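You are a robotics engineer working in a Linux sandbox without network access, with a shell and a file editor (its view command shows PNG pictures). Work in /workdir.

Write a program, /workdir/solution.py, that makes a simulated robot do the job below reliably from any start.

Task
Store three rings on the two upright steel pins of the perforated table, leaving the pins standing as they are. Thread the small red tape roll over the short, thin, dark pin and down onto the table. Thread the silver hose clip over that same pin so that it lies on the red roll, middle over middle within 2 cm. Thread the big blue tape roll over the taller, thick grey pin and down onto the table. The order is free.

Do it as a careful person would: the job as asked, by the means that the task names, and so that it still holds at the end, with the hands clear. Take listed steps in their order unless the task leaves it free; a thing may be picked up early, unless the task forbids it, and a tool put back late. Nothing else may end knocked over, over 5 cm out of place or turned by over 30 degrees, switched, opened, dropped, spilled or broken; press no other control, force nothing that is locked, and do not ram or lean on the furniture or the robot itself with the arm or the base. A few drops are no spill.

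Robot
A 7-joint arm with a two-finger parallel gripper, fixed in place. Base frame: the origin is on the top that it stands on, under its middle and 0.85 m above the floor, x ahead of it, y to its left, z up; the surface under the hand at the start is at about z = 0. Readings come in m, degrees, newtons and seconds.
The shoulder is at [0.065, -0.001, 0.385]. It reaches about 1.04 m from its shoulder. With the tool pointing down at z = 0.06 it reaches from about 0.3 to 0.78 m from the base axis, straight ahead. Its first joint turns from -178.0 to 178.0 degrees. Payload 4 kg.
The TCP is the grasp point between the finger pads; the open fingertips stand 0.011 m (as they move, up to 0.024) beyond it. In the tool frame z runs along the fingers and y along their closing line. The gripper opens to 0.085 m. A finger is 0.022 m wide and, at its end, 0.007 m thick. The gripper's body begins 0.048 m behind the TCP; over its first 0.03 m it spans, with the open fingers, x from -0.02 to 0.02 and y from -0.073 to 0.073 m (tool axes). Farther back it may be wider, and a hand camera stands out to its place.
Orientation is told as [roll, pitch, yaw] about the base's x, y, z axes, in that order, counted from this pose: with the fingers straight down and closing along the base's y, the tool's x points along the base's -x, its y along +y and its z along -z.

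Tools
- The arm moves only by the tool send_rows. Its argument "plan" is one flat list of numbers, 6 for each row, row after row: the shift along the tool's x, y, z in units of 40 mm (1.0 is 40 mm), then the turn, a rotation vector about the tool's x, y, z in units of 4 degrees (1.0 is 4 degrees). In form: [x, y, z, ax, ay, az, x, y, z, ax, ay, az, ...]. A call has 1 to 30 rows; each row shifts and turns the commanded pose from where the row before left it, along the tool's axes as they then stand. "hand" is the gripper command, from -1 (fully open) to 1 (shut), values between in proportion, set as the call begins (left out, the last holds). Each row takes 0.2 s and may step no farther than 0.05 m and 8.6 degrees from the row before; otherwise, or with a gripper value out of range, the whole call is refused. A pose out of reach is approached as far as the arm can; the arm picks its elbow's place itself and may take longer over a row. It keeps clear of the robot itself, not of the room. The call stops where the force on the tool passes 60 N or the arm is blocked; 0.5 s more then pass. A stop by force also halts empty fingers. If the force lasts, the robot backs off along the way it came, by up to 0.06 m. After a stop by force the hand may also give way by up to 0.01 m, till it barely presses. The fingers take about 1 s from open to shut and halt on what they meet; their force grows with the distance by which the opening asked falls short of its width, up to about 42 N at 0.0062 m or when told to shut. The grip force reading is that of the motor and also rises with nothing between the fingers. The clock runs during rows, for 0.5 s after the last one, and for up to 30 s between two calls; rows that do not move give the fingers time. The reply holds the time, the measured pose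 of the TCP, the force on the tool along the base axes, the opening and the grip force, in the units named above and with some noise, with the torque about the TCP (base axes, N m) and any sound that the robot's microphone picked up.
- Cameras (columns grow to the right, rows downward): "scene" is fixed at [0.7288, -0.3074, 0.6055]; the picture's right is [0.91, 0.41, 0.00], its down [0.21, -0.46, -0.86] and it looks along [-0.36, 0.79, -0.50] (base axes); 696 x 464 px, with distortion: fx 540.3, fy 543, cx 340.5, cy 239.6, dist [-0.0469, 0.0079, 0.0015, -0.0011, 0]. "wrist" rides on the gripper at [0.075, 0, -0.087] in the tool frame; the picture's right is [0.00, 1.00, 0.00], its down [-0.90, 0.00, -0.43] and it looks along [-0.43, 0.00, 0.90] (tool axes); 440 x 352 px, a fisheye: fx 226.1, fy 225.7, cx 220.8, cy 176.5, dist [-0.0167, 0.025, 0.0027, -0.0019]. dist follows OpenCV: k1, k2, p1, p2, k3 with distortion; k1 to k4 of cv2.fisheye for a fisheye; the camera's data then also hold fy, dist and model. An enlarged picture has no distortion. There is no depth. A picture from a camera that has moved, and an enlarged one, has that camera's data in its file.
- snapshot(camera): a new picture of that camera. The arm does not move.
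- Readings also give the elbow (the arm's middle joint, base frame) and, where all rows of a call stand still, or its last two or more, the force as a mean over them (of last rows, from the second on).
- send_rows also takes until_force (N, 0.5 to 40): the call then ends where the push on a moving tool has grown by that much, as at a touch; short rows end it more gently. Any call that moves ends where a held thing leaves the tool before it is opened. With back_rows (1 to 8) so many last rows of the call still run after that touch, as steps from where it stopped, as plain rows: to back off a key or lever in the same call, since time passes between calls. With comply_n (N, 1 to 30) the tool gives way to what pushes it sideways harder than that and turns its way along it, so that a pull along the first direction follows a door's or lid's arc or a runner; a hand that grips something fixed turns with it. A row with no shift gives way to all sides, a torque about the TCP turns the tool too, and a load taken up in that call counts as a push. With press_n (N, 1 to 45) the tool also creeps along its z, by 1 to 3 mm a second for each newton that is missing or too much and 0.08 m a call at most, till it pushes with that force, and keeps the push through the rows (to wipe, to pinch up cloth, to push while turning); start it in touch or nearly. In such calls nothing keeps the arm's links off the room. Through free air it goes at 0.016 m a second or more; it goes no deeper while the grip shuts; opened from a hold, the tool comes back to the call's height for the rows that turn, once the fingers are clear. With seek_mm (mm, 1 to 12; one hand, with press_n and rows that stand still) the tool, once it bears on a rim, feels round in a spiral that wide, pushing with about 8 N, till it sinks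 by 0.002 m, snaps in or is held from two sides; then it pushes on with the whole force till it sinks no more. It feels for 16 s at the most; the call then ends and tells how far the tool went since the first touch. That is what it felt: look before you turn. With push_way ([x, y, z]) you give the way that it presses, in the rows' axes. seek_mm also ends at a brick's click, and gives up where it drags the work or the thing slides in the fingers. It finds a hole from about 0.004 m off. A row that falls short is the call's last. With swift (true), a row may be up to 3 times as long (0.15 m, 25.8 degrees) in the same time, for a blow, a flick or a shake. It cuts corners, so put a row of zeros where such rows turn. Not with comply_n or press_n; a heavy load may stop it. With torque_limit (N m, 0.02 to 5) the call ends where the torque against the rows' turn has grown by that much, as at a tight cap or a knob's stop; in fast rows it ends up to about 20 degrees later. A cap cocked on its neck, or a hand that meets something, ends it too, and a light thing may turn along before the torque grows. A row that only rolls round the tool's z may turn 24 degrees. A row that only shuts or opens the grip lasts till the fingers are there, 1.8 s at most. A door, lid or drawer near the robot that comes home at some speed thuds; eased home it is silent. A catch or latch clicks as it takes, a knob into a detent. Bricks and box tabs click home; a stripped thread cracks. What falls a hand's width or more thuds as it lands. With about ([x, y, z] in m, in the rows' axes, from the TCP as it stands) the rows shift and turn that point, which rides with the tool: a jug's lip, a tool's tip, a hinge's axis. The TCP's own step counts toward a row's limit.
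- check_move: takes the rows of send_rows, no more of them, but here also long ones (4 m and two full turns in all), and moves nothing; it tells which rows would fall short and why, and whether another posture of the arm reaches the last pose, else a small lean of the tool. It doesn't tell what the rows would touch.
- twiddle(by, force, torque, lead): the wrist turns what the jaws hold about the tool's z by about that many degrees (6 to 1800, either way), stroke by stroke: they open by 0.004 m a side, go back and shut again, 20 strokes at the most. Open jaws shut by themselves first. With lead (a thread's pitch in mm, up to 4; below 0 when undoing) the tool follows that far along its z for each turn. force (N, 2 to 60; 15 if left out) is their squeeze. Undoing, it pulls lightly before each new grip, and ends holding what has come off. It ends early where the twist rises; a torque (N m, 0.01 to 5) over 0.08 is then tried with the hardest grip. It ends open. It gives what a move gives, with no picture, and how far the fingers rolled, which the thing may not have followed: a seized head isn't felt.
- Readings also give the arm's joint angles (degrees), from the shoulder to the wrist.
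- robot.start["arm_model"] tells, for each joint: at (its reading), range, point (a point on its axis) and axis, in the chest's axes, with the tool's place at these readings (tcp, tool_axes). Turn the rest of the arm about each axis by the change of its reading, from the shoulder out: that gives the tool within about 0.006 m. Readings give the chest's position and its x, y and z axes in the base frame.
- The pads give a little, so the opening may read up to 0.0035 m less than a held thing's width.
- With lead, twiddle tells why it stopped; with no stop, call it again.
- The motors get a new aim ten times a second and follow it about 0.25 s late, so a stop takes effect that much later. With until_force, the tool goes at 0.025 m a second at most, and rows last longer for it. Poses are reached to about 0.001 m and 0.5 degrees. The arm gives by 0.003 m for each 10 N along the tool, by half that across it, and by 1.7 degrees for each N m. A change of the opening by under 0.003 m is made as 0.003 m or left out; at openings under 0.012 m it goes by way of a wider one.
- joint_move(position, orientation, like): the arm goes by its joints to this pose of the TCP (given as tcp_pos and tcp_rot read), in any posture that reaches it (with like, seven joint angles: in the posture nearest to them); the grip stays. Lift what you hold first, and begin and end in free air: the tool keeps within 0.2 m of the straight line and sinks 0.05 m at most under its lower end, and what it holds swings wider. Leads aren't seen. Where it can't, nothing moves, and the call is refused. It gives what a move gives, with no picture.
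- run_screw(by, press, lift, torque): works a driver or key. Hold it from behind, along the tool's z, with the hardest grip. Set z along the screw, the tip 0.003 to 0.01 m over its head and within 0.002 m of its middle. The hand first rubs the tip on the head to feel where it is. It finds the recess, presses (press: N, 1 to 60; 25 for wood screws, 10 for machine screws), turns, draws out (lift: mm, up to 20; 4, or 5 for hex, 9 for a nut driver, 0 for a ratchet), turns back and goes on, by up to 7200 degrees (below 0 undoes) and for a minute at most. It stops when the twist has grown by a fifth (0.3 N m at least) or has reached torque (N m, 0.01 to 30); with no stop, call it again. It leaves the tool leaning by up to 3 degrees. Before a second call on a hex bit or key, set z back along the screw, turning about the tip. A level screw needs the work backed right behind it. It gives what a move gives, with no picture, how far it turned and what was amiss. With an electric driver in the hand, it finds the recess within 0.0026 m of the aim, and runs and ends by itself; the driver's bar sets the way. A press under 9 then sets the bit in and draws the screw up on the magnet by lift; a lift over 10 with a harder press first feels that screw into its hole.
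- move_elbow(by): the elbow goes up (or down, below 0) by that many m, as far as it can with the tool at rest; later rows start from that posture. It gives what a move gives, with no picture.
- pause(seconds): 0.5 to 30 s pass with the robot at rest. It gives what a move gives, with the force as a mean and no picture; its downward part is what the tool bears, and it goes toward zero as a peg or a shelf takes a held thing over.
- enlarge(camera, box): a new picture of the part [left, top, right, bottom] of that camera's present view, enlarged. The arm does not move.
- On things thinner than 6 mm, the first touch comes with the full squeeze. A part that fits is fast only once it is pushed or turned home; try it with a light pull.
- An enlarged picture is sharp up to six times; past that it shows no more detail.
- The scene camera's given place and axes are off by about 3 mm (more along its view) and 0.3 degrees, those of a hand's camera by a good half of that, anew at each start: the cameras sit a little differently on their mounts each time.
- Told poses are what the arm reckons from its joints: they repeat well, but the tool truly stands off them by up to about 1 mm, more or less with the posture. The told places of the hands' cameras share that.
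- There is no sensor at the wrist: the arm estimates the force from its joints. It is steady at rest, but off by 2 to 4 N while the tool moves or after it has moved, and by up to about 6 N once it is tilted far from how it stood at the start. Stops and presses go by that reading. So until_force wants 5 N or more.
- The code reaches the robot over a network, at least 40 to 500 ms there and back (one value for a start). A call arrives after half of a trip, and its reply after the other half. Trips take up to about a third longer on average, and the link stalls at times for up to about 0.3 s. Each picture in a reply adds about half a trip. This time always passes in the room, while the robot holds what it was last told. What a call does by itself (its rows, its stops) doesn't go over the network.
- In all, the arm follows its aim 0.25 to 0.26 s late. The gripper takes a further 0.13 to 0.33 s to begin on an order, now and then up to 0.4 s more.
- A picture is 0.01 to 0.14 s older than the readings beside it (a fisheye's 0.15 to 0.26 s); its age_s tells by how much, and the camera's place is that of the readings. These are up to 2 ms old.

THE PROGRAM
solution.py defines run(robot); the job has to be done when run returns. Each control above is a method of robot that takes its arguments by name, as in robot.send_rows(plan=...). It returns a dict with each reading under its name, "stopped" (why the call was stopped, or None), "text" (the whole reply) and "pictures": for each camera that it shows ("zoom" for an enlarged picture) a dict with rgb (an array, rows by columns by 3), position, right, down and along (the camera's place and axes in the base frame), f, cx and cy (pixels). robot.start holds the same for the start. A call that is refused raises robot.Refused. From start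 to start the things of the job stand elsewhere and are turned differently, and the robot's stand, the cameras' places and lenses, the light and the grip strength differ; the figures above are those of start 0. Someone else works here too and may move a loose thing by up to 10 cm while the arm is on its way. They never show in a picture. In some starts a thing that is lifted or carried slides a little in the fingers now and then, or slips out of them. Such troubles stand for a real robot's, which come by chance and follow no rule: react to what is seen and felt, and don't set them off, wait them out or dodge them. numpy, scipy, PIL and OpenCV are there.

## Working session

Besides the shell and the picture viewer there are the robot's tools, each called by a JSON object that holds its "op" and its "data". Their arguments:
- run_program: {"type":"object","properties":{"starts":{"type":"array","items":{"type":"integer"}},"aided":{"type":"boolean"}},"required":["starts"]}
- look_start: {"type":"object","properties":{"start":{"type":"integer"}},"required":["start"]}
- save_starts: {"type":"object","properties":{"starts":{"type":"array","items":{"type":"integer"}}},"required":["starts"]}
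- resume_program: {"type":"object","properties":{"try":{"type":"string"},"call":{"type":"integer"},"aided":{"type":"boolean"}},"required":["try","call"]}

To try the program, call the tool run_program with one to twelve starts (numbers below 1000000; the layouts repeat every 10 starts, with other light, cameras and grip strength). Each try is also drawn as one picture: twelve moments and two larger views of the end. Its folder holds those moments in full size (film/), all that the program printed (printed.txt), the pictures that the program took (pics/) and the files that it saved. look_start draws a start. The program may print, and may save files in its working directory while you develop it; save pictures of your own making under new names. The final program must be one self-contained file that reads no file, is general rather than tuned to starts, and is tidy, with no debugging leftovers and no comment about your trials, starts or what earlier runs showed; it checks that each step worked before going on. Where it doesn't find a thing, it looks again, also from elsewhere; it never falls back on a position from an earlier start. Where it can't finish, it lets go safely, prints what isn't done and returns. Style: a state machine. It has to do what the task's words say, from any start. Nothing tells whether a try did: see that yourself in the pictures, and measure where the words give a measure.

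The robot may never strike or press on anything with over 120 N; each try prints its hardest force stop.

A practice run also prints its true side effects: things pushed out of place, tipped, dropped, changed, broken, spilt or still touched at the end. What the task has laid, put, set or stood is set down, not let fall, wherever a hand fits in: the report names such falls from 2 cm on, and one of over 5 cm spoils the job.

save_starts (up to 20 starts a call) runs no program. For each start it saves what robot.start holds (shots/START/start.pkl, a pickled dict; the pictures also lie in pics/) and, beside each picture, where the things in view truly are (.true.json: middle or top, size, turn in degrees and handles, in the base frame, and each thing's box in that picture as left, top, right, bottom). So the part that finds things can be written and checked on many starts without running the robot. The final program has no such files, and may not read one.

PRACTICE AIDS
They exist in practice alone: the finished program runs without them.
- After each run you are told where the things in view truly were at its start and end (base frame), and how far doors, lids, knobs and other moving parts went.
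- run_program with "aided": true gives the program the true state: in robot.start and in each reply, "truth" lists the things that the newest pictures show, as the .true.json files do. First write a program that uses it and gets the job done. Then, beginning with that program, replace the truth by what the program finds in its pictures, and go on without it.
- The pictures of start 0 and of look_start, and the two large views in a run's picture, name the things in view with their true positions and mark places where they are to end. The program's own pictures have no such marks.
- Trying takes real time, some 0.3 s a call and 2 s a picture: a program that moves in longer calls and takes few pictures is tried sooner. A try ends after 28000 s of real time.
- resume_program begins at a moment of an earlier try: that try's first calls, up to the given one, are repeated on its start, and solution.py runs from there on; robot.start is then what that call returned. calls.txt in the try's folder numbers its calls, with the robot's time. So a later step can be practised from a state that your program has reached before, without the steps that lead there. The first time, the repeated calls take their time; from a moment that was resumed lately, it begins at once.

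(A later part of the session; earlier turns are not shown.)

```bash
cd /workdir && cat src/a_head.py src/b_vision.py
```

```text
"""Store two tape rolls and a hose clip on the upright pins of a perforated table.

The wrist camera finds the pins and rings by their circular rims and maps whatever else
stands on the table. A state machine then picks each ring, measures how it sits in the
fingers, threads it down its pin until it bears, and inspects the result.

Lengths are in metres and angles in degrees, in the base frame unless said otherwise.
"""
from contextlib import suppress
from dataclasses import dataclass, replace
from enum import Enum, auto
from functools import cached_property
from itertools import combinations_with_replacement, product

import cv2
import numpy as np
from scipy import ndimage
from scipy.spatial.transform import Rotation

UP = np.array([0.0, 0.0, 1.0])
LEVEL = np.eye(2, 3)   # the base's x and y axes


# ------------------------------------------------------------------ the things of the job

@dataclass(frozen=True)
class Shape:
    """An upright cylinder: a pin, or a ring if it has a bore."""
    name: str
    radius: float
    bore: float
    height: float
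    rims: tuple          # radii of the circles that show on its top face
    tint: tuple = None   # weights of red, green and blue that single out its colour

    def lowest(self, top, axis):
        """The height of its lowest point, given the middle of its top face and its axis."""
        return (top[..., 2] - self.height * axis[..., 2]
                - self.radius * np.hypot(axis[..., 0], axis[..., 1]))


RED = Shape("red tape roll", 0.031, 0.0175, 0.019, (0.0175, 0.0205, 0.031), (1.0, -1.0, 0.0))
BLUE = Shape("blue tape roll", 0.056, 0.0384, 0.025, (0.0384, 0.0414, 0.056), (-1.0, 0.0, 1.0))
CLIP = Shape("hose clip", 0.0209, 0.0203, 0.010, (0.0203, 0.0209))
SHORT_PIN = Shape("short pin", 0.0125, 0.0, 0.040, (0.0122,))
TALL_PIN = Shape("tall pin", 0.020, 0.0, 0.075, (0.0197,))

PINS = (TALL_PIN, SHORT_PIN)
PIN_OF = {RED: SHORT_PIN, CLIP: SHORT_PIN, BLUE: TALL_PIN}
STACK = {RED: (RED, SHORT_PIN), CLIP: (CLIP, RED, SHORT_PIN), BLUE: (BLUE, TALL_PIN)}
SEAT_HEIGHT = {RED: 0.0, CLIP: RED.height, BLUE: 0.0}
HOUSING_REACH = 0.030    # from the clip's middle to the far side of its screw housing

# Straight edges of that housing and of the screw's head: (along the screw, out from the middle).
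SCREW_EDGES = 0.001 * np.array([
    [(-9, 22.5), (-9, 27.5)], [(-6, 29.5), (6, 29.5)], [(9, 22), (9, 28)],
    [(10.5, 21.3), (14.5, 21.3)], [(10.5, 29), (14.5, 29)], [(15.5, 22.5), (15.5, 27.5)]])


@dataclass(frozen=True)
class Sighting:
    """Where a shape is: the middle of its top face and its axis."""
    top: np.ndarray
    axis: np.ndarray
    score: float = 0.0
    housing: np.ndarray = None   # unit vector towards the clip's screw housing
    face: int = 0                # which face of the clip is up: 1 or -1, and 0 if unknown

    @property
    def tilt(self):
        return np.degrees(np.arccos(np.clip(self.axis[2], -1, 1)))


# ------------------------------------------------------------------------------- geometry

def unit(vector):
    return vector / np.linalg.norm(vector, axis=-1, keepdims=True)


def direction(azimuth):
    """Level unit vector(s) at the given azimuth(s)."""
    angle = np.radians(azimuth)
    return np.stack([np.cos(angle), np.sin(angle), np.zeros_like(angle)], -1)


def around(axes, count):
    """So many unit vectors, evenly spread around each axis."""
    first = unit(np.cross(axes, [0.0, 1.0, 0.0]))
    frames = np.stack([first, np.cross(axes, first)], -2)
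    return direction(np.arange(count) * 360 / count)[:, :2] @ frames


def azimuth_of(vector):
    return np.degrees(np.arctan2(vector[1], vector[0]))


def wrap(angle):
    return (angle + 180) % 360 - 180


def level_distance(a, b):
    return np.hypot(a[..., 0] - b[..., 0], a[..., 1] - b[..., 1])


def at_height(point, z):
    return np.array([point[0], point[1], z])


def turn(axis, angle):
    return Rotation.from_euler(axis, angle, degrees=True).as_matrix()


def swing(start, end):
    """The least rotation that takes one unit vector to another."""
    return Rotation.align_vectors([end], [start])[0].as_matrix()


def attitude(heading, lean):
    """Tool axes with the camera towards `heading` and the fingers leaning that way."""
    return turn("z", heading) @ turn("y", -lean) @ np.diag([1.0, -1.0, -1.0])


@dataclass(frozen=True)
class Pose:
    """The TCP and the tool's axes (as columns)."""
    position: np.ndarray
    axes: np.ndarray

    @property
    def heading(self):
        return wrap(azimuth_of(self.axes[:, 1]) + 90)

    def shifted(self, shift):
        return Pose(self.position + shift, self.axes)

    def raised_to(self, z):
        return Pose(at_height(self.position, max(z, self.position[2])), self.axes)

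    def upright(self, rise):
        """A pose above this one, with the same heading and the fingers straight down."""
        return Pose(self.position + UP * rise, attitude(self.heading, 0))

    def to_base(self, points):
        return self.position + points @ self.axes.T

    def to_tool(self, points):
        return (points - self.position) @ self.axes

    def difference(self, other):
        """The distance and the angle between two poses."""
        return (np.linalg.norm(other.position - self.position),
                np.degrees(Rotation.from_matrix(self.axes.T @ other.axes).magnitude()))

    def towards(self, goal, fractions):
        """Poses on the straight way to `goal`, turning with the camera away from the base."""
        start, end = (azimuth_of(p.position) + wrap(p.heading - azimuth_of(p.position))
                      for p in (self, goal))
        first, last = turn("z", -start) @ self.axes, turn("z", -end) @ goal.axes
        rest = Rotation.from_matrix(first.T @ last).as_rotvec()
        return [Pose(self.position + s * (goal.position - self.position),
                     turn("z", start + s * (end - start)) @ first
                     @ Rotation.from_rotvec(s * rest).as_matrix()) for s in fractions]


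# --------------------------------------------------------------------------------- vision

SURE = 0.6            # least outline score of a sighting that is believed
LEANING = 20          # tilt from which a single view can be read in two ways
HIGHEST_REST = 0.030  # a loose ring lies on the table or on something about as low as a roll
DEEPEST_DIP = 0.007   # how far a ring may seem to sink into what it lies on


def edge_field(rgb, faintest):
    """Edge direction at each pixel as (cos, sin) of twice its normal's angle.

    The vector has length one on a clean edge or line of either polarity, and fades where
    the relative slope of brightness falls under `faintest`.
    """
    image = np.sqrt(rgb.astype(np.float32) + 4)
    image = cv2.GaussianBlur(image / np.median(image[::4, ::4]), (0, 0), 0.7)
    gx, gy = cv2.Scharr(image, -1, 1, 0) / 32, cv2.Scharr(image, -1, 0, 1) / 32
    mean = np.full((1, 3), 1 / 3, np.float32)
    xx, yy, xy = (cv2.transform(moment, mean) for moment in (gx * gx, gy * gy, gx * gy))
    tensor = cv2.GaussianBlur(np.dstack([xx - yy, 2 * xy, xx + yy]), (0, 0), 0.8)
    return tensor[..., :2] / (tensor[..., 2:] + faintest ** 2)


def tint_share(shape, rgb):
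    """How clearly (0 to 1) each pixel has the shape's colour."""
    rgb = rgb.astype(np.float32)
    return np.clip(rgb @ np.float32(shape.tint) / (rgb.max(-1) + 10) * 6 - 1.3, 0, 1)


class View:
    """A picture of the wrist camera, whole (fisheye) or enlarged (pinhole)."""

    def __init__(self, picture, tool_axes, mount_error=np.zeros(3)):
        self.rgb = np.ascontiguousarray(picture["rgb"])
        self.tool_axes = tool_axes
        self.position = np.array(picture["position"]) + tool_axes @ mount_error
        self.axes = np.array([picture["right"], picture["down"], picture["along"]]).T
        self.focal = np.array([picture["f"], picture.get("fy", picture["f"])])
        self.centre = np.array([picture["cx"], picture["cy"]])
        self.fisheye = picture["dist"] if picture.get("model") == "fisheye" else None

    @property
    def size(self):
        return np.array(self.rgb.shape[1::-1])

    def project(self, points):
        local = np.float32(points - self.position) @ np.float32(self.axes)
        x, y, z = local[..., 0], local[..., 1], local[..., 2]
        if self.fisheye is None:
            scale = 1 / np.maximum(z, 1e-3)
        else:
            off_axis = np.hypot(x, y) + 1e-9
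            angle = np.arctan2(off_axis, z)
            series = np.float32([*self.fisheye[::-1], 1])
            scale = angle * np.polyval(series, angle ** 2) / off_axis
        return np.dstack([np.float32(f) * v * scale + np.float32(c) for f, v, c
                          in zip(self.focal, (x, y), self.centre)]).reshape(*z.shape, 2)

    def covers(self, pixels):
        u, v = pixels[..., 0], pixels[..., 1]
        return (u >= 0) & (v >= 0) & (u <= self.size[0] - 1) & (v <= self.size[1] - 1)

    @cached_property
    def _edge_field(self):
        return edge_field(self.rgb, 0.004)

    def edges(self, point, blur):
        """The picture's edge field, blurred by a length as it shows at a point."""
        pixels = blur * self.focal[0] / np.linalg.norm(point - self.position)
        return cv2.GaussianBlur(self._edge_field, (0, 0), max(pixels, 0.8))

    def colours(self, points):
        """The picture's colour at a 2-D array of points, and which of them are in view."""
        pixels = self.project(points)
        rgb = cv2.remap(self.rgb, pixels, None, cv2.INTER_CUBIC, borderMode=cv2.BORDER_REPLICATE)
        return rgb, self.covers(pixels)


def level_grid(low, high, step, z):
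    x, y = np.meshgrid(np.arange(low[0], high[0], step), np.arange(low[1], high[1], step),
                       indexing="ij")
    return np.dstack([x, y, np.full_like(x, z)])


def rim_map(shape, view, grid, step):
    """How well the shape's top face fits the view, for each middle on a level grid."""
    rgb, seen = view.colours(grid)
    field = edge_field(rgb, 0.007) * seen[..., None]
    half = int(shape.radius / step) + 2
    a, b = np.meshgrid(*[np.arange(-half, half + 1) * step] * 2)
    radius, angle = np.hypot(a, b), 2 * np.arctan2(b, a)
    rims = [np.maximum(0, step - abs(radius - rim)) for rim in shape.rims]
    weight = np.mean([rim / rim.sum() for rim in rims], 0)
    score = (cv2.filter2D(field[..., 0], -1, weight * np.cos(angle))
             + cv2.filter2D(field[..., 1], -1, weight * np.sin(angle)))
    if shape.tint:
        face = (radius > shape.rims[1]) & (radius < shape.radius)
        colour = cv2.filter2D(tint_share(shape, rgb) * seen, -1, face / face.sum())
        score = (score + 1) / 2 * np.sqrt(np.maximum(colour, 0))
    return score, seen


def candidates(shape, views, low, high, taken, count, z=0.0, step=0.00125):
    """The likeliest places of a shape that stands at height z, best first.

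    `taken` lists (top, radius) of other things: it can neither be inside one nor show through it.
    """
    taken = [(point, radius) for point, radius in taken if z < point[2] - DEEPEST_DIP]
    grid = level_grid(low, high, step, z + shape.height)
    total, votes = np.zeros(grid.shape[:2]), np.zeros(grid.shape[:2])
    for view in views:
        rows, columns = np.nonzero(view.covers(view.project(grid[::8, ::8])))
        if len(rows) > 50:
            part = np.s_[8 * rows.min():8 * rows.max() + 8, 8 * columns.min():8 * columns.max() + 8]
            score, seen = rim_map(shape, view, grid[part], step)
            for point, radius in taken:
                ray = point - view.position
                behind = point + ray * (z + shape.height - point[2]) / ray[2]
                seen &= level_distance(grid[part], behind) > radius
            total[part] += cv2.dilate(score, np.ones((3, 3))) * seen
            votes[part] += seen
    total /= votes + 0.5
    for point, radius in taken:
        total[level_distance(grid, point) < radius] = 0
    found = []
    while len(found) < count and total.max() > 0.2:
        best = grid[np.unravel_index(total.argmax(), total.shape)]
        found.append(Sighting(best, UP, total.max()))
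        total[level_distance(grid, best) < shape.radius + 0.01] = 0
    return found


def edge_agreement(field, pixels, steps):
    """How well (-1 to 1) the edges at some pixels run along the given steps."""
    du, dv = steps[..., 0], steps[..., 1]
    edge = cv2.remap(field, pixels, None, cv2.INTER_LINEAR)
    agreement = edge[..., 0] * (dv * dv - du * du) - edge[..., 1] * 2 * du * dv
    return agreement / (du * du + dv * dv + 1e-9)


def outline_support(shape, view, field, tops, axes):
    """Mean agreement of the picture's edges with the shape's visible rims, for many poses."""
    averted = np.sum((view.position - tops) * axes, 1, keepdims=True) < 0
    tops, axes = tops - averted * shape.height * axes, np.where(averted, -axes, axes)
    outward = around(axes, 48)
    circles = [(rim, 0.0, 0) for rim in shape.rims] + [(shape.radius, shape.height, 1)]
    if shape.bore:
        circles.append((shape.bore, shape.height, -1))
    total, weights = 0, 0
    for radius, depth, facing in circles:
        points = (tops - depth * axes)[:, None] + radius * outward
        pixels = view.project(points)
        agreement = edge_agreement(field, pixels, np.roll(pixels, 1, 1) - np.roll(pixels, -1, 1))
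        weight = np.ones_like(agreement)
        if facing:
            weight *= 0.5 * (facing * np.einsum("ijk,ijk->ij", view.position - points, outward) > 0)
        total, weights = total + (agreement * weight).sum(1), weights + weight.sum(1)
    return total / weights


def side_support(ring, view, field, tops, axes):
    """The same for a ring seen from the side, whose wall shows colour or streaks of light."""
    outward = around(axes, 24)
    upper, lower = (view.project((tops - depth * axes)[:, None] + ring.radius * outward)
                    for depth in (0.3 * ring.height, 0.7 * ring.height))
    if ring.tint:
        wall = tint_share(ring, cv2.remap(view.rgb, (upper + lower) / 2, None, cv2.INTER_LINEAR))
    else:
        wall = edge_agreement(field, (upper + lower) / 2, upper - lower)
    facing = np.maximum(np.einsum("ik,ijk->ij", view.position - tops, outward), 1e-6)
    return 0.4 * np.average(wall, 1, facing) + 0.6 * outline_support(ring, view, field, tops, axes)


def fit(shape, views, guess, shifts, tips=(), samples=3000, support=outline_support):
    """Refine a sighting by a shrinking random search for the best outline near a guess.

    `shifts` and `tips` are the vectors by which its top and its axis may well be off.
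    """
    random = np.random.default_rng(0)
    shifts, tips = np.reshape(shifts, (-1, 3)), np.reshape(tips, (-1, 3))
    sight = unit(guess.top - views[0].position)
    visible = np.linalg.norm(shifts - 0.75 * np.outer(shifts @ sight, sight), axis=1)
    jitter = np.minimum(1, np.r_[0.0015 / visible, 0.12 / np.linalg.norm(tips, axis=1)])
    crowd = np.vstack([0 * jitter, random.normal(size=(samples, len(jitter)))])
    for scale in 0.8 ** np.arange(14):
        tops = guess.top + crowd[:, :len(shifts)] @ shifts
        axes = unit(guess.axis + crowd[:, len(shifts):] @ tips)
        scores = np.mean([support(shape, view, view.edges(guess.top, 0.0016 * scale), tops, axes)
                          for view in views], 0)
        scores -= 25 * np.maximum(0, -0.001 - shape.lowest(tops, axes))   # not inside the table
        order = np.argsort(0.004 * (crowd ** 2).sum(1) - scores)[:30]
        parents = crowd[order]
        children = np.repeat(parents, 15, 0)
        crowd = np.vstack([parents, children + random.normal(size=children.shape) * jitter * scale])
    best = order[0]
    return Sighting(tops[best], axes[best], scores[best])


def upper_face(view, clip):
    """Tell the clip's faces apart by the way that its screw's head points; 0 if that is unclear."""
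    field = view.edges(clip.top, 0.0002)
    middle, outward = clip.top - clip.axis * CLIP.height / 2, around(clip.axis, 360)
    marks = np.linspace(SCREW_EDGES[:, 0], SCREW_EDGES[:, 1], 9)
    lead = 0.0
    for face in (1, -1):
        frames = np.stack([face * np.cross(clip.axis, outward), outward], 1)
        starts, ends = (view.project(middle + part.reshape(-1, 2) @ frames)
                        for part in (marks[:-1], marks[1:]))
        lead += face * edge_agreement(field, (starts + ends) / 2, ends - starts).mean(1).max()
    return int(np.sign(lead)) if abs(lead) > 0.08 else 0


def with_housing(view, clip):
    """Add the side on which the clip's shiny screw housing stands out, and its upper face.

    A circle with plain red all around it is no clip but the core of the red roll.
    """
    outward = around(clip.axis, 120)
    radii = np.linspace(CLIP.radius + 0.002, HOUSING_REACH, 24)[:, None]
    rgb, _ = view.colours(clip.top - 0.003 * clip.axis + outward[:, None] * radii)
    grey = rgb.min(2).astype(float)
    shine = np.minimum(np.maximum(grey / np.median(grey) - 1.1, 0).mean(1), 0.25)
    shine, red = ndimage.gaussian_filter1d([shine, tint_share(RED, rgb).mean(1)], 6, mode="wrap")
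    return replace(clip, housing=outward[shine.argmax()], face=upper_face(view, clip),
                   score=clip.score * (red.min() < 0.5))


def recognise(shape, view, guess, slack, taken):
    """Find a shape within `slack` of a guess: level, unless it clearly fits better otherwise."""
    def attempt(*arguments, **options):
        seen = fit(shape, [view], *arguments, **options)
        ground = max((point[2] for point, radius in taken
                      if level_distance(seen.top, point) < radius), default=0.0)
        if not ground - DEEPEST_DIP < shape.lowest(seen.top, seen.axis) < HIGHEST_REST:
            return replace(seen, score=0.0)
        return with_housing(view, seen) if shape is CLIP else seen

    reach = shape.radius + slack + 0.01
    foot = SEAT_HEIGHT.get(shape, 0.0) * (guess.top[2] - shape.height > 0.01)
    starts = candidates(shape, [view], guess.top - reach, guess.top + reach, taken, 1, foot, 0.0006)
    starts.append(guess)
    best = attempt(Sighting(at_height(starts[0].top, foot + shape.height), UP), 0.002 * LEVEL)
    if shape.bore and best.score < 0.8:
        needed = best.score + 0.08
        for start in starts:
            shifts = [*0.006 * LEVEL, 0.012 * unit(start.top - view.position)]
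            loose = attempt(start, shifts, 0.35 * LEVEL, samples=10000)
            if loose.score > needed:
                best, needed = loose, loose.score
    return best


def recognise_upset(ring, views, near, reach, taken):
    """Find a ring that leans or stands on edge, in views from several sides at once; or None."""
    spots = level_grid(near - reach, near + reach, 0.004, 0).reshape(-1, 3)
    for point, radius in taken:
        spots = spots[level_distance(spots, point) > radius]
    fields = [view.edges(near, 0.002) for view in views]
    guesses = []
    for angles in product((40, 64, 88), range(10, 360, 20)):
        axes = np.tile(turn("yz", angles) @ UP, (len(spots), 1))
        tops = spots + np.outer(0.003 - ring.lowest(spots, axes), UP)
        scores = sum(side_support(ring, *pair, tops, axes) for pair in zip(views, fields))
        guesses.append(Sighting(tops[scores.argmax()], axes[0], scores.max()))
    fits = [fit(ring, views, guess, 0.003 * np.eye(3), 0.15 * around(guess.axis, 4)[:2],
                samples=1000, support=side_support)
            for guess in sorted(guesses, key=lambda guess: -guess.score)[:8]]
    best = max(fits, key=lambda seen: seen.score * (seen.tilt > LEANING))
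    return best if best.tilt > LEANING and best.score > (0.7 if ring.tint else 0.4) else None


def recognise_held(ring, view, guess):
    """Find a ring in the fingers: it can slide between the pads and pivot about their line."""
    x, y, z = view.tool_axes.T
    pivot = np.cross(guess.axis, y)
    best = fit(ring, [view], guess, [0.003 * x, 0.001 * y, 0.003 * z], [0.1 * pivot, 0.02 * y])
    if best.score < SURE:
        loose = fit(ring, [view], guess, [0.007 * x, 0.002 * y, 0.007 * z],
                    [0.35 * pivot, 0.06 * y], samples=10000)
        if loose.score > best.score + 0.08:
            return loose
    return best
```

```bash
cd /workdir && cat src/c_map.py src/d_plan.py src/e_arm.py; cat src/z_flip.py src/z_dev.py
```

```text
def mount_error(looks):
    """Solve for the wrist camera's offset on its mount from sightings of the pins.

    `looks` lists (pin, view, sighting). Returns the offset along the tool's axes, the
    pins' places and the largest disagreement that remains.
    """
    rows = [np.eye(3, 3 + 2 * len(PINS)) * 0.2]
    values = [np.zeros(3)]
    for pin, view, sighting in looks:
        ray = sighting.top - view.position
        onto_level = np.eye(2, 3) - np.outer(ray[:2] / ray[2], UP)
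        place = np.eye(2, 2 * len(PINS), 2 * PINS.index(pin))
        rows.append(np.hstack([-onto_level @ view.tool_axes, place]))
        values.append(sighting.top[:2])
    rows, values = np.vstack(rows), np.concatenate(values)
    solution = np.linalg.lstsq(rows, values, rcond=None)[0]
    places = {pin: at_height(xy, pin.height) for pin, xy in zip(PINS, solution[3:].reshape(-1, 2))}
    return solution[:3], places, np.abs(rows @ solution - values)[3:].max()


def height_map(views, low, high, cell):
    """Heights of what stands on the table, by plane-sweep stereo; zero where nothing shows.

    Each fisheye view is redrawn as if it looked straight down and is matched against its
    nearest neighbours level by level. A height counts where two views find it.
    """
    span, pitch, levels = 1.3, 0.008, np.arange(0, 0.32, 0.004)
    rays = level_grid((-span, -span), (span, span), pitch, -1.0)
    brightest = np.max([view.rgb.max(2) for view in views], 0)
    past_fingers = cv2.erode(np.float32(brightest > 0.45 * np.median(brightest)), np.ones((9, 9)))

    def texture(view):
        grey = np.float32(view.rgb).mean(2)
        grey = cv2.GaussianBlur(np.sqrt(grey / np.median(grey)), (0, 0), 0.7)
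        pixels = view.project(view.position + rays)
        grey = cv2.remap(grey, pixels, None, cv2.INTER_LINEAR)
        seen = cv2.remap(past_fingers, pixels, None, cv2.INTER_LINEAR)
        detail = grey - cv2.GaussianBlur(grey, (0, 0), 2)
        contrast = np.sqrt(cv2.GaussianBlur(detail ** 2, (0, 0), 2.5) + 0.02 ** 2)
        return detail * cv2.erode(seen, np.ones((5, 5))) / contrast

    def match(view, other, z):
        depth = other.position[2] - z
        scale = (view.position[2] - z) / depth
        shift = ((view.position - other.position) / depth + span * (1 - scale)) / pitch
        warp = np.array([[scale, 0, shift[1]], [0, scale, shift[0]]])
        warped = cv2.warpAffine(textures[other], warp, rays.shape[:2],
                                flags=cv2.INTER_LINEAR | cv2.WARP_INVERSE_MAP)
        return cv2.blur(textures[view] * warped, (9, 9))

    textures = {view: texture(view) for view in views}
    maps = np.zeros((len(views), *level_grid(low, high, cell, 0).shape[:2]))
    for view, heights in zip(views, maps):
        nearest = sorted(views, key=lambda other: np.linalg.norm(other.position - view.position))
        scores = []
        for z in levels:
            a, b, c, d = (match(view, other, z) for other in nearest[1:5])
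            scores.append(np.max([a + b, c + d, np.maximum(a, b) + np.maximum(c, d)], 0) / 2)
        best, z = np.max(scores, 0), levels[np.argmax(scores, 0)]
        sure = best > np.maximum(0.45, np.max(scores[:3], 0) + 0.2)
        points = view.position + rays[sure] * (view.position[2] - z[sure, None])
        cells = np.rint((points[:, :2] - low) / cell).astype(int)
        inside = ((cells >= 0) & (cells < heights.shape)).all(1)
        np.maximum.at(heights, tuple(cells[inside].T), points[inside, 2])
    return ndimage.rank_filter(np.sort(maps, 0)[-2], -4, size=3)


# ------------------------------------------------------------------- the hand and the room

FULL_GAP = 0.085
PAD_WIDTH = 0.022
RELEASE_SLACK = {RED: 0.010, CLIP: 0.010, BLUE: 0.005}   # how much the fingers open to let go
TURNING_LEANS = (60, -48)   # of the tool as it picks up and sets down a ring to turn it over


def fingertip(gap):
    """How far the fingertips stand beyond the TCP; they swing forward as they shut."""
    return np.sqrt(0.0575 ** 2 - (gap / 2 - 0.0055) ** 2) - 0.033


def hand_spheres(gap):
    """The hand as spheres (x, y, z, radius) in the tool frame."""
    tip, pad = fingertip(gap), gap / 2
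    finger = np.array([   # its outline from the palm out to the tip and back, with half widths
        (0.02, 0, -0.05), (0.02, pad / 2, -0.05), (0.02, pad + 0.004, tip - 0.040),
        (0.011, pad, tip - 0.036),
        (0.011, pad, tip), (0.011, pad + 0.008, tip), (0.011, pad + 0.015, tip - 0.008),
        (0.0135, pad + 0.016, tip - 0.030), (0.0135, pad + 0.033, tip - 0.044),
        (0.0135, pad + 0.034, tip - 0.055), (0.008, pad + 0.036, tip - 0.057),
        (0.008, 0.066 + 0.08 * gap, -0.066 - 0.15 * gap), (0.02, 0.04, -0.09)])
    edge = np.vstack([np.linspace(a, b, 4, endpoint=False) for a, b in zip(finger, finger[1:])])
    skin = np.vstack([edge * (x, y, 1) for x in (-1, 0, 1) for y in (-1, 1)])
    body = [(0, 0, z, 0.042) for z in np.arange(-0.10, -0.2, -0.02)]
    back_box = [(-0.048, y, z, 0.016) for y in (-0.01, 0.01) for z in (-0.08, -0.10, -0.12)]
    camera = [(0.08, 0, -0.10, 0.027)] + [(0.06, y, -0.14, 0.03) for y in (-0.025, 0.025)]
    return np.vstack([np.c_[skin, np.zeros(len(skin))], body, back_box, camera])


@dataclass(frozen=True)
class Hold:
    """How a ring sits in the fingers: its top middle and axis in the tool frame."""
    ring: Shape
    top: np.ndarray
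    axis: np.ndarray
    gap: float

    @classmethod
    def planned(cls, ring, lean, side, width, tip_height):
        """A grip `width` wide with the fingertips `tip_height` over the ring's foot.

        With `side` zero the fingers span the ring, else they pinch its wall on that side.
        """
        axes = attitude(0, lean)
        depth = ring.height - tip_height
        low_corner = axes @ (-PAD_WIDTH / 2, 0, fingertip(width))
        ahead = -0.002 if side else np.interp(lean, (0, 10, 25, 45, 60),
                                              (0.011, 0.008, 0.0045, 0.002, -0.001))
        top = low_corner + (ahead, side * (ring.radius - width / 2), depth)
        return cls(ring, top @ axes, UP @ axes, width)

    @cached_property
    def level_axes(self):
        axes = attitude(0, 0)
        return swing(axes @ self.axis, UP) @ axes

    @cached_property
    def spheres(self):
        """The ring's wall as spheres in the tool frame."""
        size = min(0.009, self.ring.height / 2)
        reach = HOUSING_REACH if self.ring is CLIP else self.ring.radius
        middle = self.top - (self.ring.height - size) * self.axis
        centres = middle + (reach - size) * around(self.axis, 36)
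        return np.c_[centres, np.full(len(centres), size)]

    @cached_property
    def pin_room(self):
        """The pin's widest margin in the bore, and its offset from the middle there.

        The offset is for heading zero. It keeps a finger that reaches into the bore off the pin.
        """
        ring, pin = self.ring, PIN_OF[self.ring]
        hand = np.vstack([hand_spheres(self.gap), hand_spheres(self.gap + RELEASE_SLACK[ring])])
        centres = self.pose(UP * (SEAT_HEIGHT[ring] + ring.height), 0).to_base(hand[:, :3])
        low = centres[:, 2] - hand[:, 3] < pin.height + 0.002
        offsets = level_grid((-0.018, -0.018), (0.0185, 0.0185), 0.001, 0).reshape(-1, 3)
        to_hand = (level_distance(offsets[:, None], centres[low]) - hand[low, 3]).min(1, initial=1)
        margins = np.minimum(to_hand, ring.bore - np.linalg.norm(offsets, axis=1)) - pin.radius
        return margins.max(), offsets[margins.argmax()]

    def pose_on_pin(self, pin_top, foot, heading):
        """The tool pose that holds the ring level around a pin, with its foot at a height."""
        middle = pin_top - turn("z", heading) @ self.pin_room[1]
        return self.pose(at_height(middle, foot + self.ring.height), heading)

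    def pose(self, top, heading, axis=UP):
        """The tool pose that puts the ring's top middle at `top`, along `axis`."""
        axes = turn("z", heading) @ self.level_axes
        if axis is not UP:
            axes = swing(UP, axis) @ axes
        return Pose(top - axes @ self.top, axes)

    def overturned(self):
        """The hold to assume so that the ring is set down on its edge, tipped past upright."""
        axis = UP @ attitude(0, TURNING_LEANS[1])
        middle = self.top - self.axis * self.ring.height / 2
        return replace(self, top=middle + (self.ring.height - self.ring.radius) * axis, axis=axis)

    def sighting(self, pose):
        return Sighting(pose.to_base(self.top), pose.axes @ self.axis)


class Room:
    """What is known to stand on the table, and how near the robot comes to it."""
    CELL = 0.005

    def __init__(self, arm_model, chest):
        joints = np.array(arm_model["point"]) + chest
        self.shoulder = at_height(joints[0], joints[1, 2])
        self.upper_arm = np.linalg.norm(joints[3] - joints[1])
        self.forearm = np.linalg.norm(joints[5] - joints[3])
        self.hand_length = np.linalg.norm(np.add(arm_model["tcp"], chest) - joints[5])
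        self.things = {}
        self.berths = []         # where rings have lain on the bare table
        self.failed_poses = []   # to be avoided from now on
        self.corner = self.distances = None

    def bearing(self, point):
        return azimuth_of(point - self.shoulder)

    def twist(self, pose):
        """How far the tool is turned from heading straight away from the shoulder."""
        return wrap(pose.heading - self.bearing(pose.position))

    def set_clutter(self, heights, low):
        """Keep the distance from all in a height map that is not a thing of the job."""
        grid = level_grid(low, low + self.CELL * (np.array(heights.shape) - 0.5), self.CELL, 0)
        for shape, sighting in self.things.items():
            near = level_distance(grid, sighting.top) < shape.radius + 0.025
            heights = heights * ~(near & (heights < shape.height + 0.025))
        free = heights[..., None] <= np.arange(0, 0.42, self.CELL)
        self.corner = at_height(low, 0)
        self.distances = np.float32(ndimage.distance_transform_edt(free)) * self.CELL

    def cylinders(self, ignore):
        """(middle of the top, radius, bore) of each known obstacle."""
        for shape, seen in self.things.items():
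            if shape not in ignore:
                rise = shape.radius * np.sin(np.radians(seen.tilt))
                yield seen.top + UP * rise, shape.radius, shape.bore
                if shape is CLIP and seen.housing is not None:
                    yield seen.top + 0.019 * seen.housing, 0.014, 0

    def clearance(self, centres, radii=0.0, ignore=()):
        """The least distance from some spheres to any obstacle."""
        least = 0.1
        if self.distances is not None:
            cells = ((centres - self.corner) / self.CELL).T
            distances = ndimage.map_coordinates(self.distances, cells, order=1, mode="nearest")
            least = min(least, (np.where(distances > 0, distances, -1e-3) - radii).min())
        for top, radius, bore in self.cylinders(ignore):
            off_axis = level_distance(centres, top)
            beside = np.maximum(off_axis - radius, bore - off_axis if bore else -1)
            above = centres[:, 2] - top[2]
            outside = np.hypot(np.maximum(beside, 0), np.maximum(above, 0))
            distances = np.where(outside > 0, outside, np.maximum(beside, above))
            least = min(least, (distances - radii).min())
        return least

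    def wrist_and_elbow(self, pose):
        """The arm's outer joints with the elbow up, and how much reach it has to spare."""
        wrist = pose.position - self.hand_length * pose.axes[:, 2]
        span = np.linalg.norm(wrist - self.shoulder)
        out = (wrist - self.shoulder) / span
        along = (span ** 2 + self.upper_arm ** 2 - self.forearm ** 2) / (2 * span)
        rise = np.sqrt(max(self.upper_arm ** 2 - along ** 2, 0))
        elbow = self.shoulder + along * out + rise * unit(UP - out * out[2])
        return wrist, elbow, min(self.upper_arm + self.forearm - span, span - 0.28)

    def robot_clearance(self, pose, spheres, ignore=()):
        """Clearance of the hand (given as spheres) and, with a margin, of the arm behind it."""
        wrist, elbow, _ = self.wrist_and_elbow(pose)
        flange = pose.to_base(UP * -0.2)
        links = np.vstack([np.linspace(flange, wrist, 5), np.linspace(wrist, elbow, 6),
                           np.linspace(elbow, self.shoulder, 6)[1:4]])
        radii = np.r_[spheres[:, 3], np.linspace(0.055, 0.075, 5), np.linspace(0.075, 0.11, 6),
                      np.full(3, 0.09)]
        return self.clearance(np.vstack([pose.to_base(spheres[:, :3]), links]), radii, ignore)

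    def cost(self, pose, spheres, ignore=(), floor=0.0):
        """How awkward a pose is; infinite if it is out of reach or collides."""
        wrist, elbow, spare = self.wrist_and_elbow(pose)
        lowest = (pose.to_base(spheres[:, :3])[:, 2] - spheres[:, 3]).min()
        if spare < 0.008 or lowest < floor:
            return np.inf
        clearance = self.robot_clearance(pose, spheres, ignore)
        if clearance <= 0:
            return np.inf
        # The wrist works well when it is bent inwards or sideways, not straight or backwards.
        side = direction(self.bearing(wrist) + 90)
        inwards = np.cross(side, unit(wrist - elbow))
        bend = np.hypot(max(inwards @ pose.axes[:, 2], 0), side @ pose.axes[:, 2])
        failures = sum(np.exp(-np.sum((pose.axes - failed.axes) ** 2) / 0.4)
                       for failed in self.failed_poses
                       if level_distance(pose.position, failed.position) < 0.025)
        return (8 * np.exp(-clearance / 0.006) + 8 * np.exp(-spare / 0.012)
                + 2 * np.exp(-(bend / 0.32) ** 2) + (self.twist(pose) / 110) ** 2 + 5 * failures)


# ------------------------------------------------------------------------------- planning

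SPANNED = (RED, CLIP)   # these fit between the fingers; the blue roll is pinched by its wall
TWISTS = np.arange(-90, 91, 10)
LEANS = {RED: range(0, 46, 5), CLIP: range(0, 46, 5), BLUE: (40, 45, 50)}
IDEAL_LEAN = {RED: 10, CLIP: 10, BLUE: 45}
TIP_HEIGHT = {RED: 0.003, CLIP: 0.0015, BLUE: 0.007}
GRIP_WIDTH = {RED: 0.062, CLIP: 0.042, BLUE: 0.021}
APPROACH_GAP = {RED: 0.080, CLIP: 0.064, BLUE: 0.043}


def cheapest(options):
    """The choice with the least finite cost among (cost, choice) pairs, or None."""
    cost, choice = min(options, key=lambda option: option[0], default=(np.inf, None))
    return choice if np.isfinite(cost) else None


def threading_costs(room, hold):
    """The cost of setting the held ring down on its pin with each of the twists."""
    ring, pin = hold.ring, PIN_OF[hold.ring]
    pin_top = room.things[pin].top
    hand = np.vstack([hand_spheres(hold.gap), hand_spheres(hold.gap + RELEASE_SLACK[ring])])
    margin = hold.pin_room[0]
    costs = np.full(len(TWISTS), 10 * np.exp(-margin / 0.003) if margin > 0.001 else np.inf)
< truncated lines 294-357 >
...room, ring):
    """A grip across a ring that leans or stands on edge, as (hold, tool pose), or None.

    The hold understates a steep tilt: laid down as if level, the ring touches the table
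    with its edge and then topples flat by itself.
    """
    seen, width = room.things[ring], GRIP_WIDTH[ring]
    middle = seen.top - seen.axis * ring.height / 2
    hand = np.vstack([hand_spheres(width), hand_spheres(APPROACH_GAP[ring])])
    options = []
    for sense, lean, roll, ahead, depth in product((0, 180), range(-40, 41, 10),
                                                   (0, -15, 15, -30, 30),
                                                   (-0.007, 0, 0.007), (0.004, 0.008)):
        axes = (Rotation.from_rotvec(roll * seen.axis, degrees=True).as_matrix()
                @ attitude(azimuth_of(seen.axis) + sense, lean))
        in_tool = np.array([ahead, 0, fingertip(width) - depth])
        pose = Pose(middle - axes @ in_tool, axes)
        x, _, z = seen.axis @ axes
        tilt = np.degrees(np.arctan(x / z))
        stated = np.clip(tilt, -40, 40)
        sag = ring.lowest(UP * ring.height / 2, turn("y", tilt - stated) @ UP)
        axis = turn("y", stated) @ -UP
        cost = (room.cost(pose, hand, (ring,), 0.0005)
                + (lean / 40) ** 2 + (roll / 25) ** 2 + 50 * abs(ahead) - 200 * depth)
        hold = Hold(ring, in_tool + (ring.height + sag) * axis, axis, width)
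        options.append((cost, (hold, pose)))
    return cheapest(options)


def plan_put_down(room, hold, near, reach=np.inf):
    """The tool pose that lays the held ring on a free spot within a reach, or None.

    The spots lie between the places where rings have been seen on the bare table or, at need,
    a little nearer to the robot, which stands on the same table.
    """
    hand = hand_spheres(hold.gap + RELEASE_SLACK[hold.ring])
    options = []
    for (a, b), inwards in product(combinations_with_replacement(room.berths[:6], 2), (0, 0.08)):
        for spot in np.linspace(a, b, int(level_distance(a, b) / 0.03) + 1):
            top = at_height(spot * (1 - inwards), hold.ring.height)
            space = min(level_distance(top, seen.top) - shape.radius - 0.045 * (shape in PINS)
                        for shape, seen in room.things.items()
                        if shape is not hold.ring) - hold.ring.radius
            if space < 0.02 or level_distance(top, room.shoulder) > reach:
                continue
            place_cost = 5 * np.exp(-space / 0.03) + 5 * level_distance(top, near) + 40 * inwards
            for twist in TWISTS[::3]:
                pose = hold.pose(top, room.bearing(top) + twist)
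                options.append((place_cost + room.cost(pose, hand, (hold.ring,), -0.008), pose))
    return cheapest(options)


def plan_route(room, start, goal, hand, hold):
    """Waypoints of a low and short clear way between two poses, or None.

    A held ring gets a wider berth, in case it slides, and goes around other things rather
    than over them, in case it slips.
    """
    spheres = np.vstack([hand, hold.spheres + (0, 0, 0, 0.003)]) if hold else hand
    ignore = (hold.ring,) if hold else ()
    across = direction(azimuth_of(goal.position - start.position) + 90)
    levels = np.arange(min(start.position[2], goal.position[2], 0.45), 0.46, 0.01)
    best_cost, best = np.inf, None
    for cost, z, aside in sorted((z + 0.4 * abs(aside), z, aside)
                                 for z, aside in product(levels, (0, 0.05, -0.05, 0.10, -0.10))):
        if cost >= best_cost:
            break
        first, last = start.raised_to(z), goal.raised_to(z)
        bend = [first.towards(last, [0.5])[0].shifted(aside * across)] if aside else []
        corners = [first, *bend, last]
        poses = [pose for a, b in zip(corners, corners[1:])
                 for pose in a.towards(b, np.linspace(0, 1, 14))]
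        if all(room.wrist_and_elbow(pose)[2] > 0.004
               and room.robot_clearance(pose, spheres, ignore) > 0.008 for pose in poses):
            if hold:
                shadows = [pose.to_base(hold.spheres[:, :3]) * (1, 1, 0) for pose in poses]
                cost += 0.15 * np.mean([room.clearance(shadow + UP * 0.008, 0, STACK[hold.ring])
                                        < 0.008 for shadow in shadows])
            if cost < best_cost:
                best_cost, best = cost, [*corners, goal]
    return best


# -------------------------------------------------------------------------------- the arm

TOOL_AT_ZERO = np.diag([-1.0, 1.0, -1.0])   # the tool's axes at zero roll, pitch and yaw


class Stuck(Exception):
    """The arm did not get where it was sent, or lost what it held."""


class Arm:
    """Straight moves, the gripper and the wrist camera."""
    ROW_TIME = 0.2
    MAX_ROWS = 30

    def __init__(self, robot):
        self.robot = robot
        self.reading = robot.start
        self.mount_error = np.zeros(3)
        self._first_pose = self.pose
        self._first_picture = robot.start["pictures"]["wrist"]
        view = View(self._first_picture, self.pose.axes)
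        self.camera_place = self.pose.to_tool(view.position)
        self.camera_axes = self.pose.axes.T @ view.axes

    @property
    def pose(self):
        axes = turn("xyz", self.reading["tcp_rot"]) @ TOOL_AT_ZERO
        return Pose(np.array(self.reading["tcp_pos"]), axes)

    @property
    def gap(self):
        return self.reading["finger_gap"]

    @property
    def is_twisted(self):
        """Whether the upper arm or the forearm has rolled far from the plain posture."""
        joints = self.reading["joint angles"]
        return abs(joints[2]) > 65 or abs(joints[4]) > 85

    def _follow(self, poses, **options):
        """Send the poses as rows; tells whether the last one was reached without a stop."""
        for first in range(0, len(poses), self.MAX_ROWS):
            part = poses[first:first + self.MAX_ROWS]
            plan = []
            for a, b in zip([self.pose, *part], part):
                plan += [*a.to_tool(b.position) / 0.04,
                         *Rotation.from_matrix(a.axes.T @ b.axes).as_rotvec(degrees=True) / 4]
            self.reading = self.robot.send_rows(plan=[float(v) for v in plan], **options)
            distance, angle = self.pose.difference(part[-1])
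            if self.reading["stopped"] or distance > 0.008 or angle > 2.5:
                return False
        return True

    def move(self, goal, speed=0.2):
        """Glide to a pose through free air."""
        start = self.pose
        marks = start.towards(goal, np.linspace(0, 1, 7))
        distance, angle = np.sum([a.difference(b) for a, b in zip(marks, marks[1:])], 0)
        if distance < 0.002 and angle < 1:
            return
        s = np.linspace(0, 1, int(1.5 * max(distance / (speed * self.ROW_TIME), angle / 6)) + 3)[1:]
        if not self._follow(start.towards(goal, s * s * (3 - 2 * s)) + [goal]):
            raise Stuck(self.reading["stopped"] or "a pose is out of reach")

    def feel(self, goal, step=0.004, force=7):
        """Creep to a pose in steps; tells whether it got there without meeting `force`."""
        distance, angle = self.pose.difference(goal)
        rows = int(max(distance / step, angle / 2)) + 1
        poses = self.pose.towards(goal, np.linspace(0, 1, rows + 1)[1:])
        return self._follow(poses, until_force=force)

    def pose_at(self, joints):
        """The tool's pose at some joint angles, by the arm's model."""
        model, pose = self.robot.start["arm_model"], self._first_pose
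        points = np.add(model["point"], self.robot.start["chest position"])
        turns = Rotation.from_rotvec((joints - model["at"])[:, None] * model["axis"], degrees=True)
        for point, rotation in zip(points[::-1], turns.as_matrix()[::-1]):
            pose = Pose(point + rotation @ (pose.position - point), rotation @ pose.axes)
        return pose

    def set_posture(self, goal):
        """Turn the joints to the given angles, in short legs that keep the tool near its way."""
        start = np.array(self.reading["joint angles"])
        for joints in np.linspace(start, goal, int(abs(goal - start).max() / 50) + 2)[1:]:
            pose = self.pose_at(joints)
            angles = Rotation.from_matrix(pose.axes @ TOOL_AT_ZERO).as_euler("xyz", degrees=True)
            self.reading = self.robot.joint_move(position=pose.position.tolist(),
                                                 orientation=angles.tolist(), like=joints.tolist())

    def swing_to_front(self, angle):
        """Turn the whole arm about its base by an angle, towards straight ahead."""
        joints = np.array(self.reading["joint angles"])
        joints[0] -= np.clip(joints[0], -angle, angle)
        self.set_posture(joints)

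    def raise_elbow(self, z):
        """Bring the elbow back up to a height: it swings aside and down as the tool leans."""
        sag = z - self.reading["elbow"][2]
        if sag > 0.018:
            self.reading = self.robot.move_elbow(by=float(sag))

    def refresh(self):
        self.reading = self.robot.pause(seconds=0.5)

    def open(self, gap):
        command = float(np.clip(1 - 2 * gap / FULL_GAP, -1, 1))
        self.reading = self.robot.send_rows(plan=[0.0] * 6, hand=command)

    def shut(self):
        self.open(0.0)

    def look(self):
        picture = self.robot.snapshot(camera="wrist")["pictures"]["wrist"]
        return View(picture, self.pose.axes, self.mount_error)

    def look_at(self, point, radius):
        """An enlarged picture of a ball around a point."""
        pose = self.pose
        right, down, along = (pose.axes @ self.camera_axes).T
        whole = View({**self._first_picture, "position": pose.to_base(self.camera_place),
                      "right": right, "down": down, "along": along}, pose.axes, self.mount_error)
        pixels = whole.project(point + radius * np.array([right, -right, down, -down]))
        middle = np.clip((pixels.min(0) + pixels.max(0)) / 2, 30, whole.size - 30)
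        half = np.maximum(np.ptp(pixels, axis=0) / 2, 30)
        box = [*np.maximum(middle - half, 0), *np.minimum(middle + half, whole.size)]
        picture = self.robot.enlarge(camera="wrist", box=[int(v) for v in box])["pictures"]["zoom"]
        return View(picture, pose.axes, self.mount_error)

# ---- practice-only: have the clip turned over once on purpose, so that it must be turned back
_hfo = Job.has_fallen_over; _phase = [0]
def _h(s, ring):
    if ring is CLIP and _phase[0] == 0 and s.upper_faces.get(CLIP):
        s.mishaps = max(s.mishaps, 1)
        f = s.room.things[ring].face
        if f * s.upper_faces.get(ring, 0) < 0: _phase[0] = 1; s.turns = 0; _log("!! FLIPPED")
        else: return s.room.things[ring].tilt <= LEANING
    return _hfo(s, ring)
Job.has_fallen_over = _h


# ======== development logging (not part of the final program)
import pickle as _pk, time as _tm, traceback as _tb
_L = []; _D = []; _T = {}
def _f(v):
    if isinstance(v, Sighting): return f"[{_f(v.top)} tilt{v.tilt:.0f} s{v.score:.2f}" + (f" h{azimuth_of(v.housing):.0f}]" if v.housing is not None else "]")
    if isinstance(v, Pose): return f"<{_f(v.position)} h{v.heading:.0f} l{np.degrees(np.arccos(min(1,-v.axes[2,2]))):.0f}>"
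    if isinstance(v, Hold): return f"Hold({_f(v.top)} ax{np.round(v.axis,2).tolist()} gap{v.gap*1000:.1f})"
    if isinstance(v, Shape): return v.name
    if isinstance(v, View): return "view"
    if isinstance(v, np.ndarray): return "(" + ",".join(f"{x*1000:.1f}" for x in v.ravel()[:6]) + ")"
    if isinstance(v, (tuple, list)): return "(" + " ".join(_f(x) for x in v[:6]) + ")"
    if isinstance(v, dict): return "{" + " ".join(_f(k) + ":" + _f(x) for k, x in v.items()) + "}"
    if isinstance(v, (float, np.floating)): return f"{v:.4g}"
    return str(v)[:40]
def _log(s):
    _L.append(s); open("log.txt", "a").write(s + "\n")
_NAMES = {RED: "insulating tape", BLUE: "masking tape", CLIP: "hose clip", SHORT_PIN: "short stop pin", TALL_PIN: "long stop pin"}
def _truth(shape):
    t = _T.get(_NAMES[shape])
    if not t: return ""
    c = np.array(t["centre"], float); c[2] += t["size"][2] / 2
    if shape is CLIP: c -= 0.0037 * direction(t["yaw"] - 90.0)
    return f" TRUE {_f(c)} tilt{t['tilt']} yaw{t['yaw']}"
class _Spy:
    def __init__(s, r): s._r = r; s.start = r.start; s.Refused = r.Refused; s.n = 0
    def __getattr__(s, name):
        def call(**kw):
            r = getattr(s._r, name)(**kw); s.n += 1
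            _T.update({t["name"]: t for t in r.get("truth", [])})
            if "tcp_pos" in r:
                o = {k: (round(v, 2) if isinstance(v, float) else v) for k, v in kw.items() if k in ("hand", "until_force")}
                _log(f"    #{s.n} t{r['t']} {name[:4]} n{len(kw.get('plan', []))//6} {o or ''} {_f(np.array(r['tcp_pos']))} {r['tcp_rot']} F{r['contact_force']} gap{r['finger_gap']*1000:.1f}/{r['gripper_force']} q{[round(q) for q in r['joint angles']]} e{r['elbow'][2]:.2f} {(r['stopped'] or '')[:48]} {r.get('sound', '')}")
            else: _log(f"    #{s.n} {name} {kw.get('box', '')}")
            return r
        return call
def _wrap(name, keep=False):
    fn = globals()[name]
    def w(*a, **k):
        t = _tm.process_time(); r = fn(*a, **k)
        sh = a[0] if isinstance(a[0], Shape) else None
        _log(f"  {name} {sh.name if sh else ''} -> {_f(r)}{_truth(sh) if sh and name == 'fit' else ''} {_tm.process_time()-t:.1f}s")
        if keep: _D.append((name, [{k: v for k, v in vars(x[0]).items() if k[0] != "_"} if isinstance(x, list) and x and isinstance(x[0], View) else dict(vars(x)) if isinstance(x, Sighting) else x.name if isinstance(x, Shape) else None if callable(x) else x for x in a], dict(vars(r)), dict(_T), _L[-1], _S[0]))
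        return r
    globals()[name] = w
_S = [""]
_wrap("fit", True)
for _n in ("candidates", "mount_error", "plan_grip", "plan_put_down", "plan_righting", "recognise_upset"): _wrap(_n)
_uf = upper_face
def upper_face(view, clip):
    r = _uf(view, clip); _log(f"  face {r} s{clip.score:.2f} tilt{clip.tilt:.0f}{_truth(CLIP)}"); return r
def _state(name):
    fn = getattr(Job, name)
    def w(s):
        _S[0] = name
        _log(f"== {name.upper()} {s.ring.name if s.ring else ''} t{s.arm.reading['t']} {_f(s.hold) if s.hold else ''}")
        try: return fn(s)
        except Exception as e:
            _log(f"!! {type(e).__name__} {e}"[:200]); raise
    setattr(Job, name, w)
for _s in State:
    if hasattr(Job, _s.name.lower()): _state(_s.name.lower())
_pr = plan_route
def plan_route(*a):
    t = _tm.process_time(); r = _pr(*a)
    if r is None or len(r) > 3 or _tm.process_time() - t > 0.5: _log(f"  route {_f(r)} {_tm.process_time()-t:.1f}s")
    return r
def run(robot):
    job = Job(_Spy(robot))
    try: job.run()
    finally:
        _pk.dump(dict(fits=_D, wide=[vars(v) for v in job.wide_views[:12]], search=[vars(v) for v in job.search_views], truth=_T), open("dev.pkl", "wb"))
```

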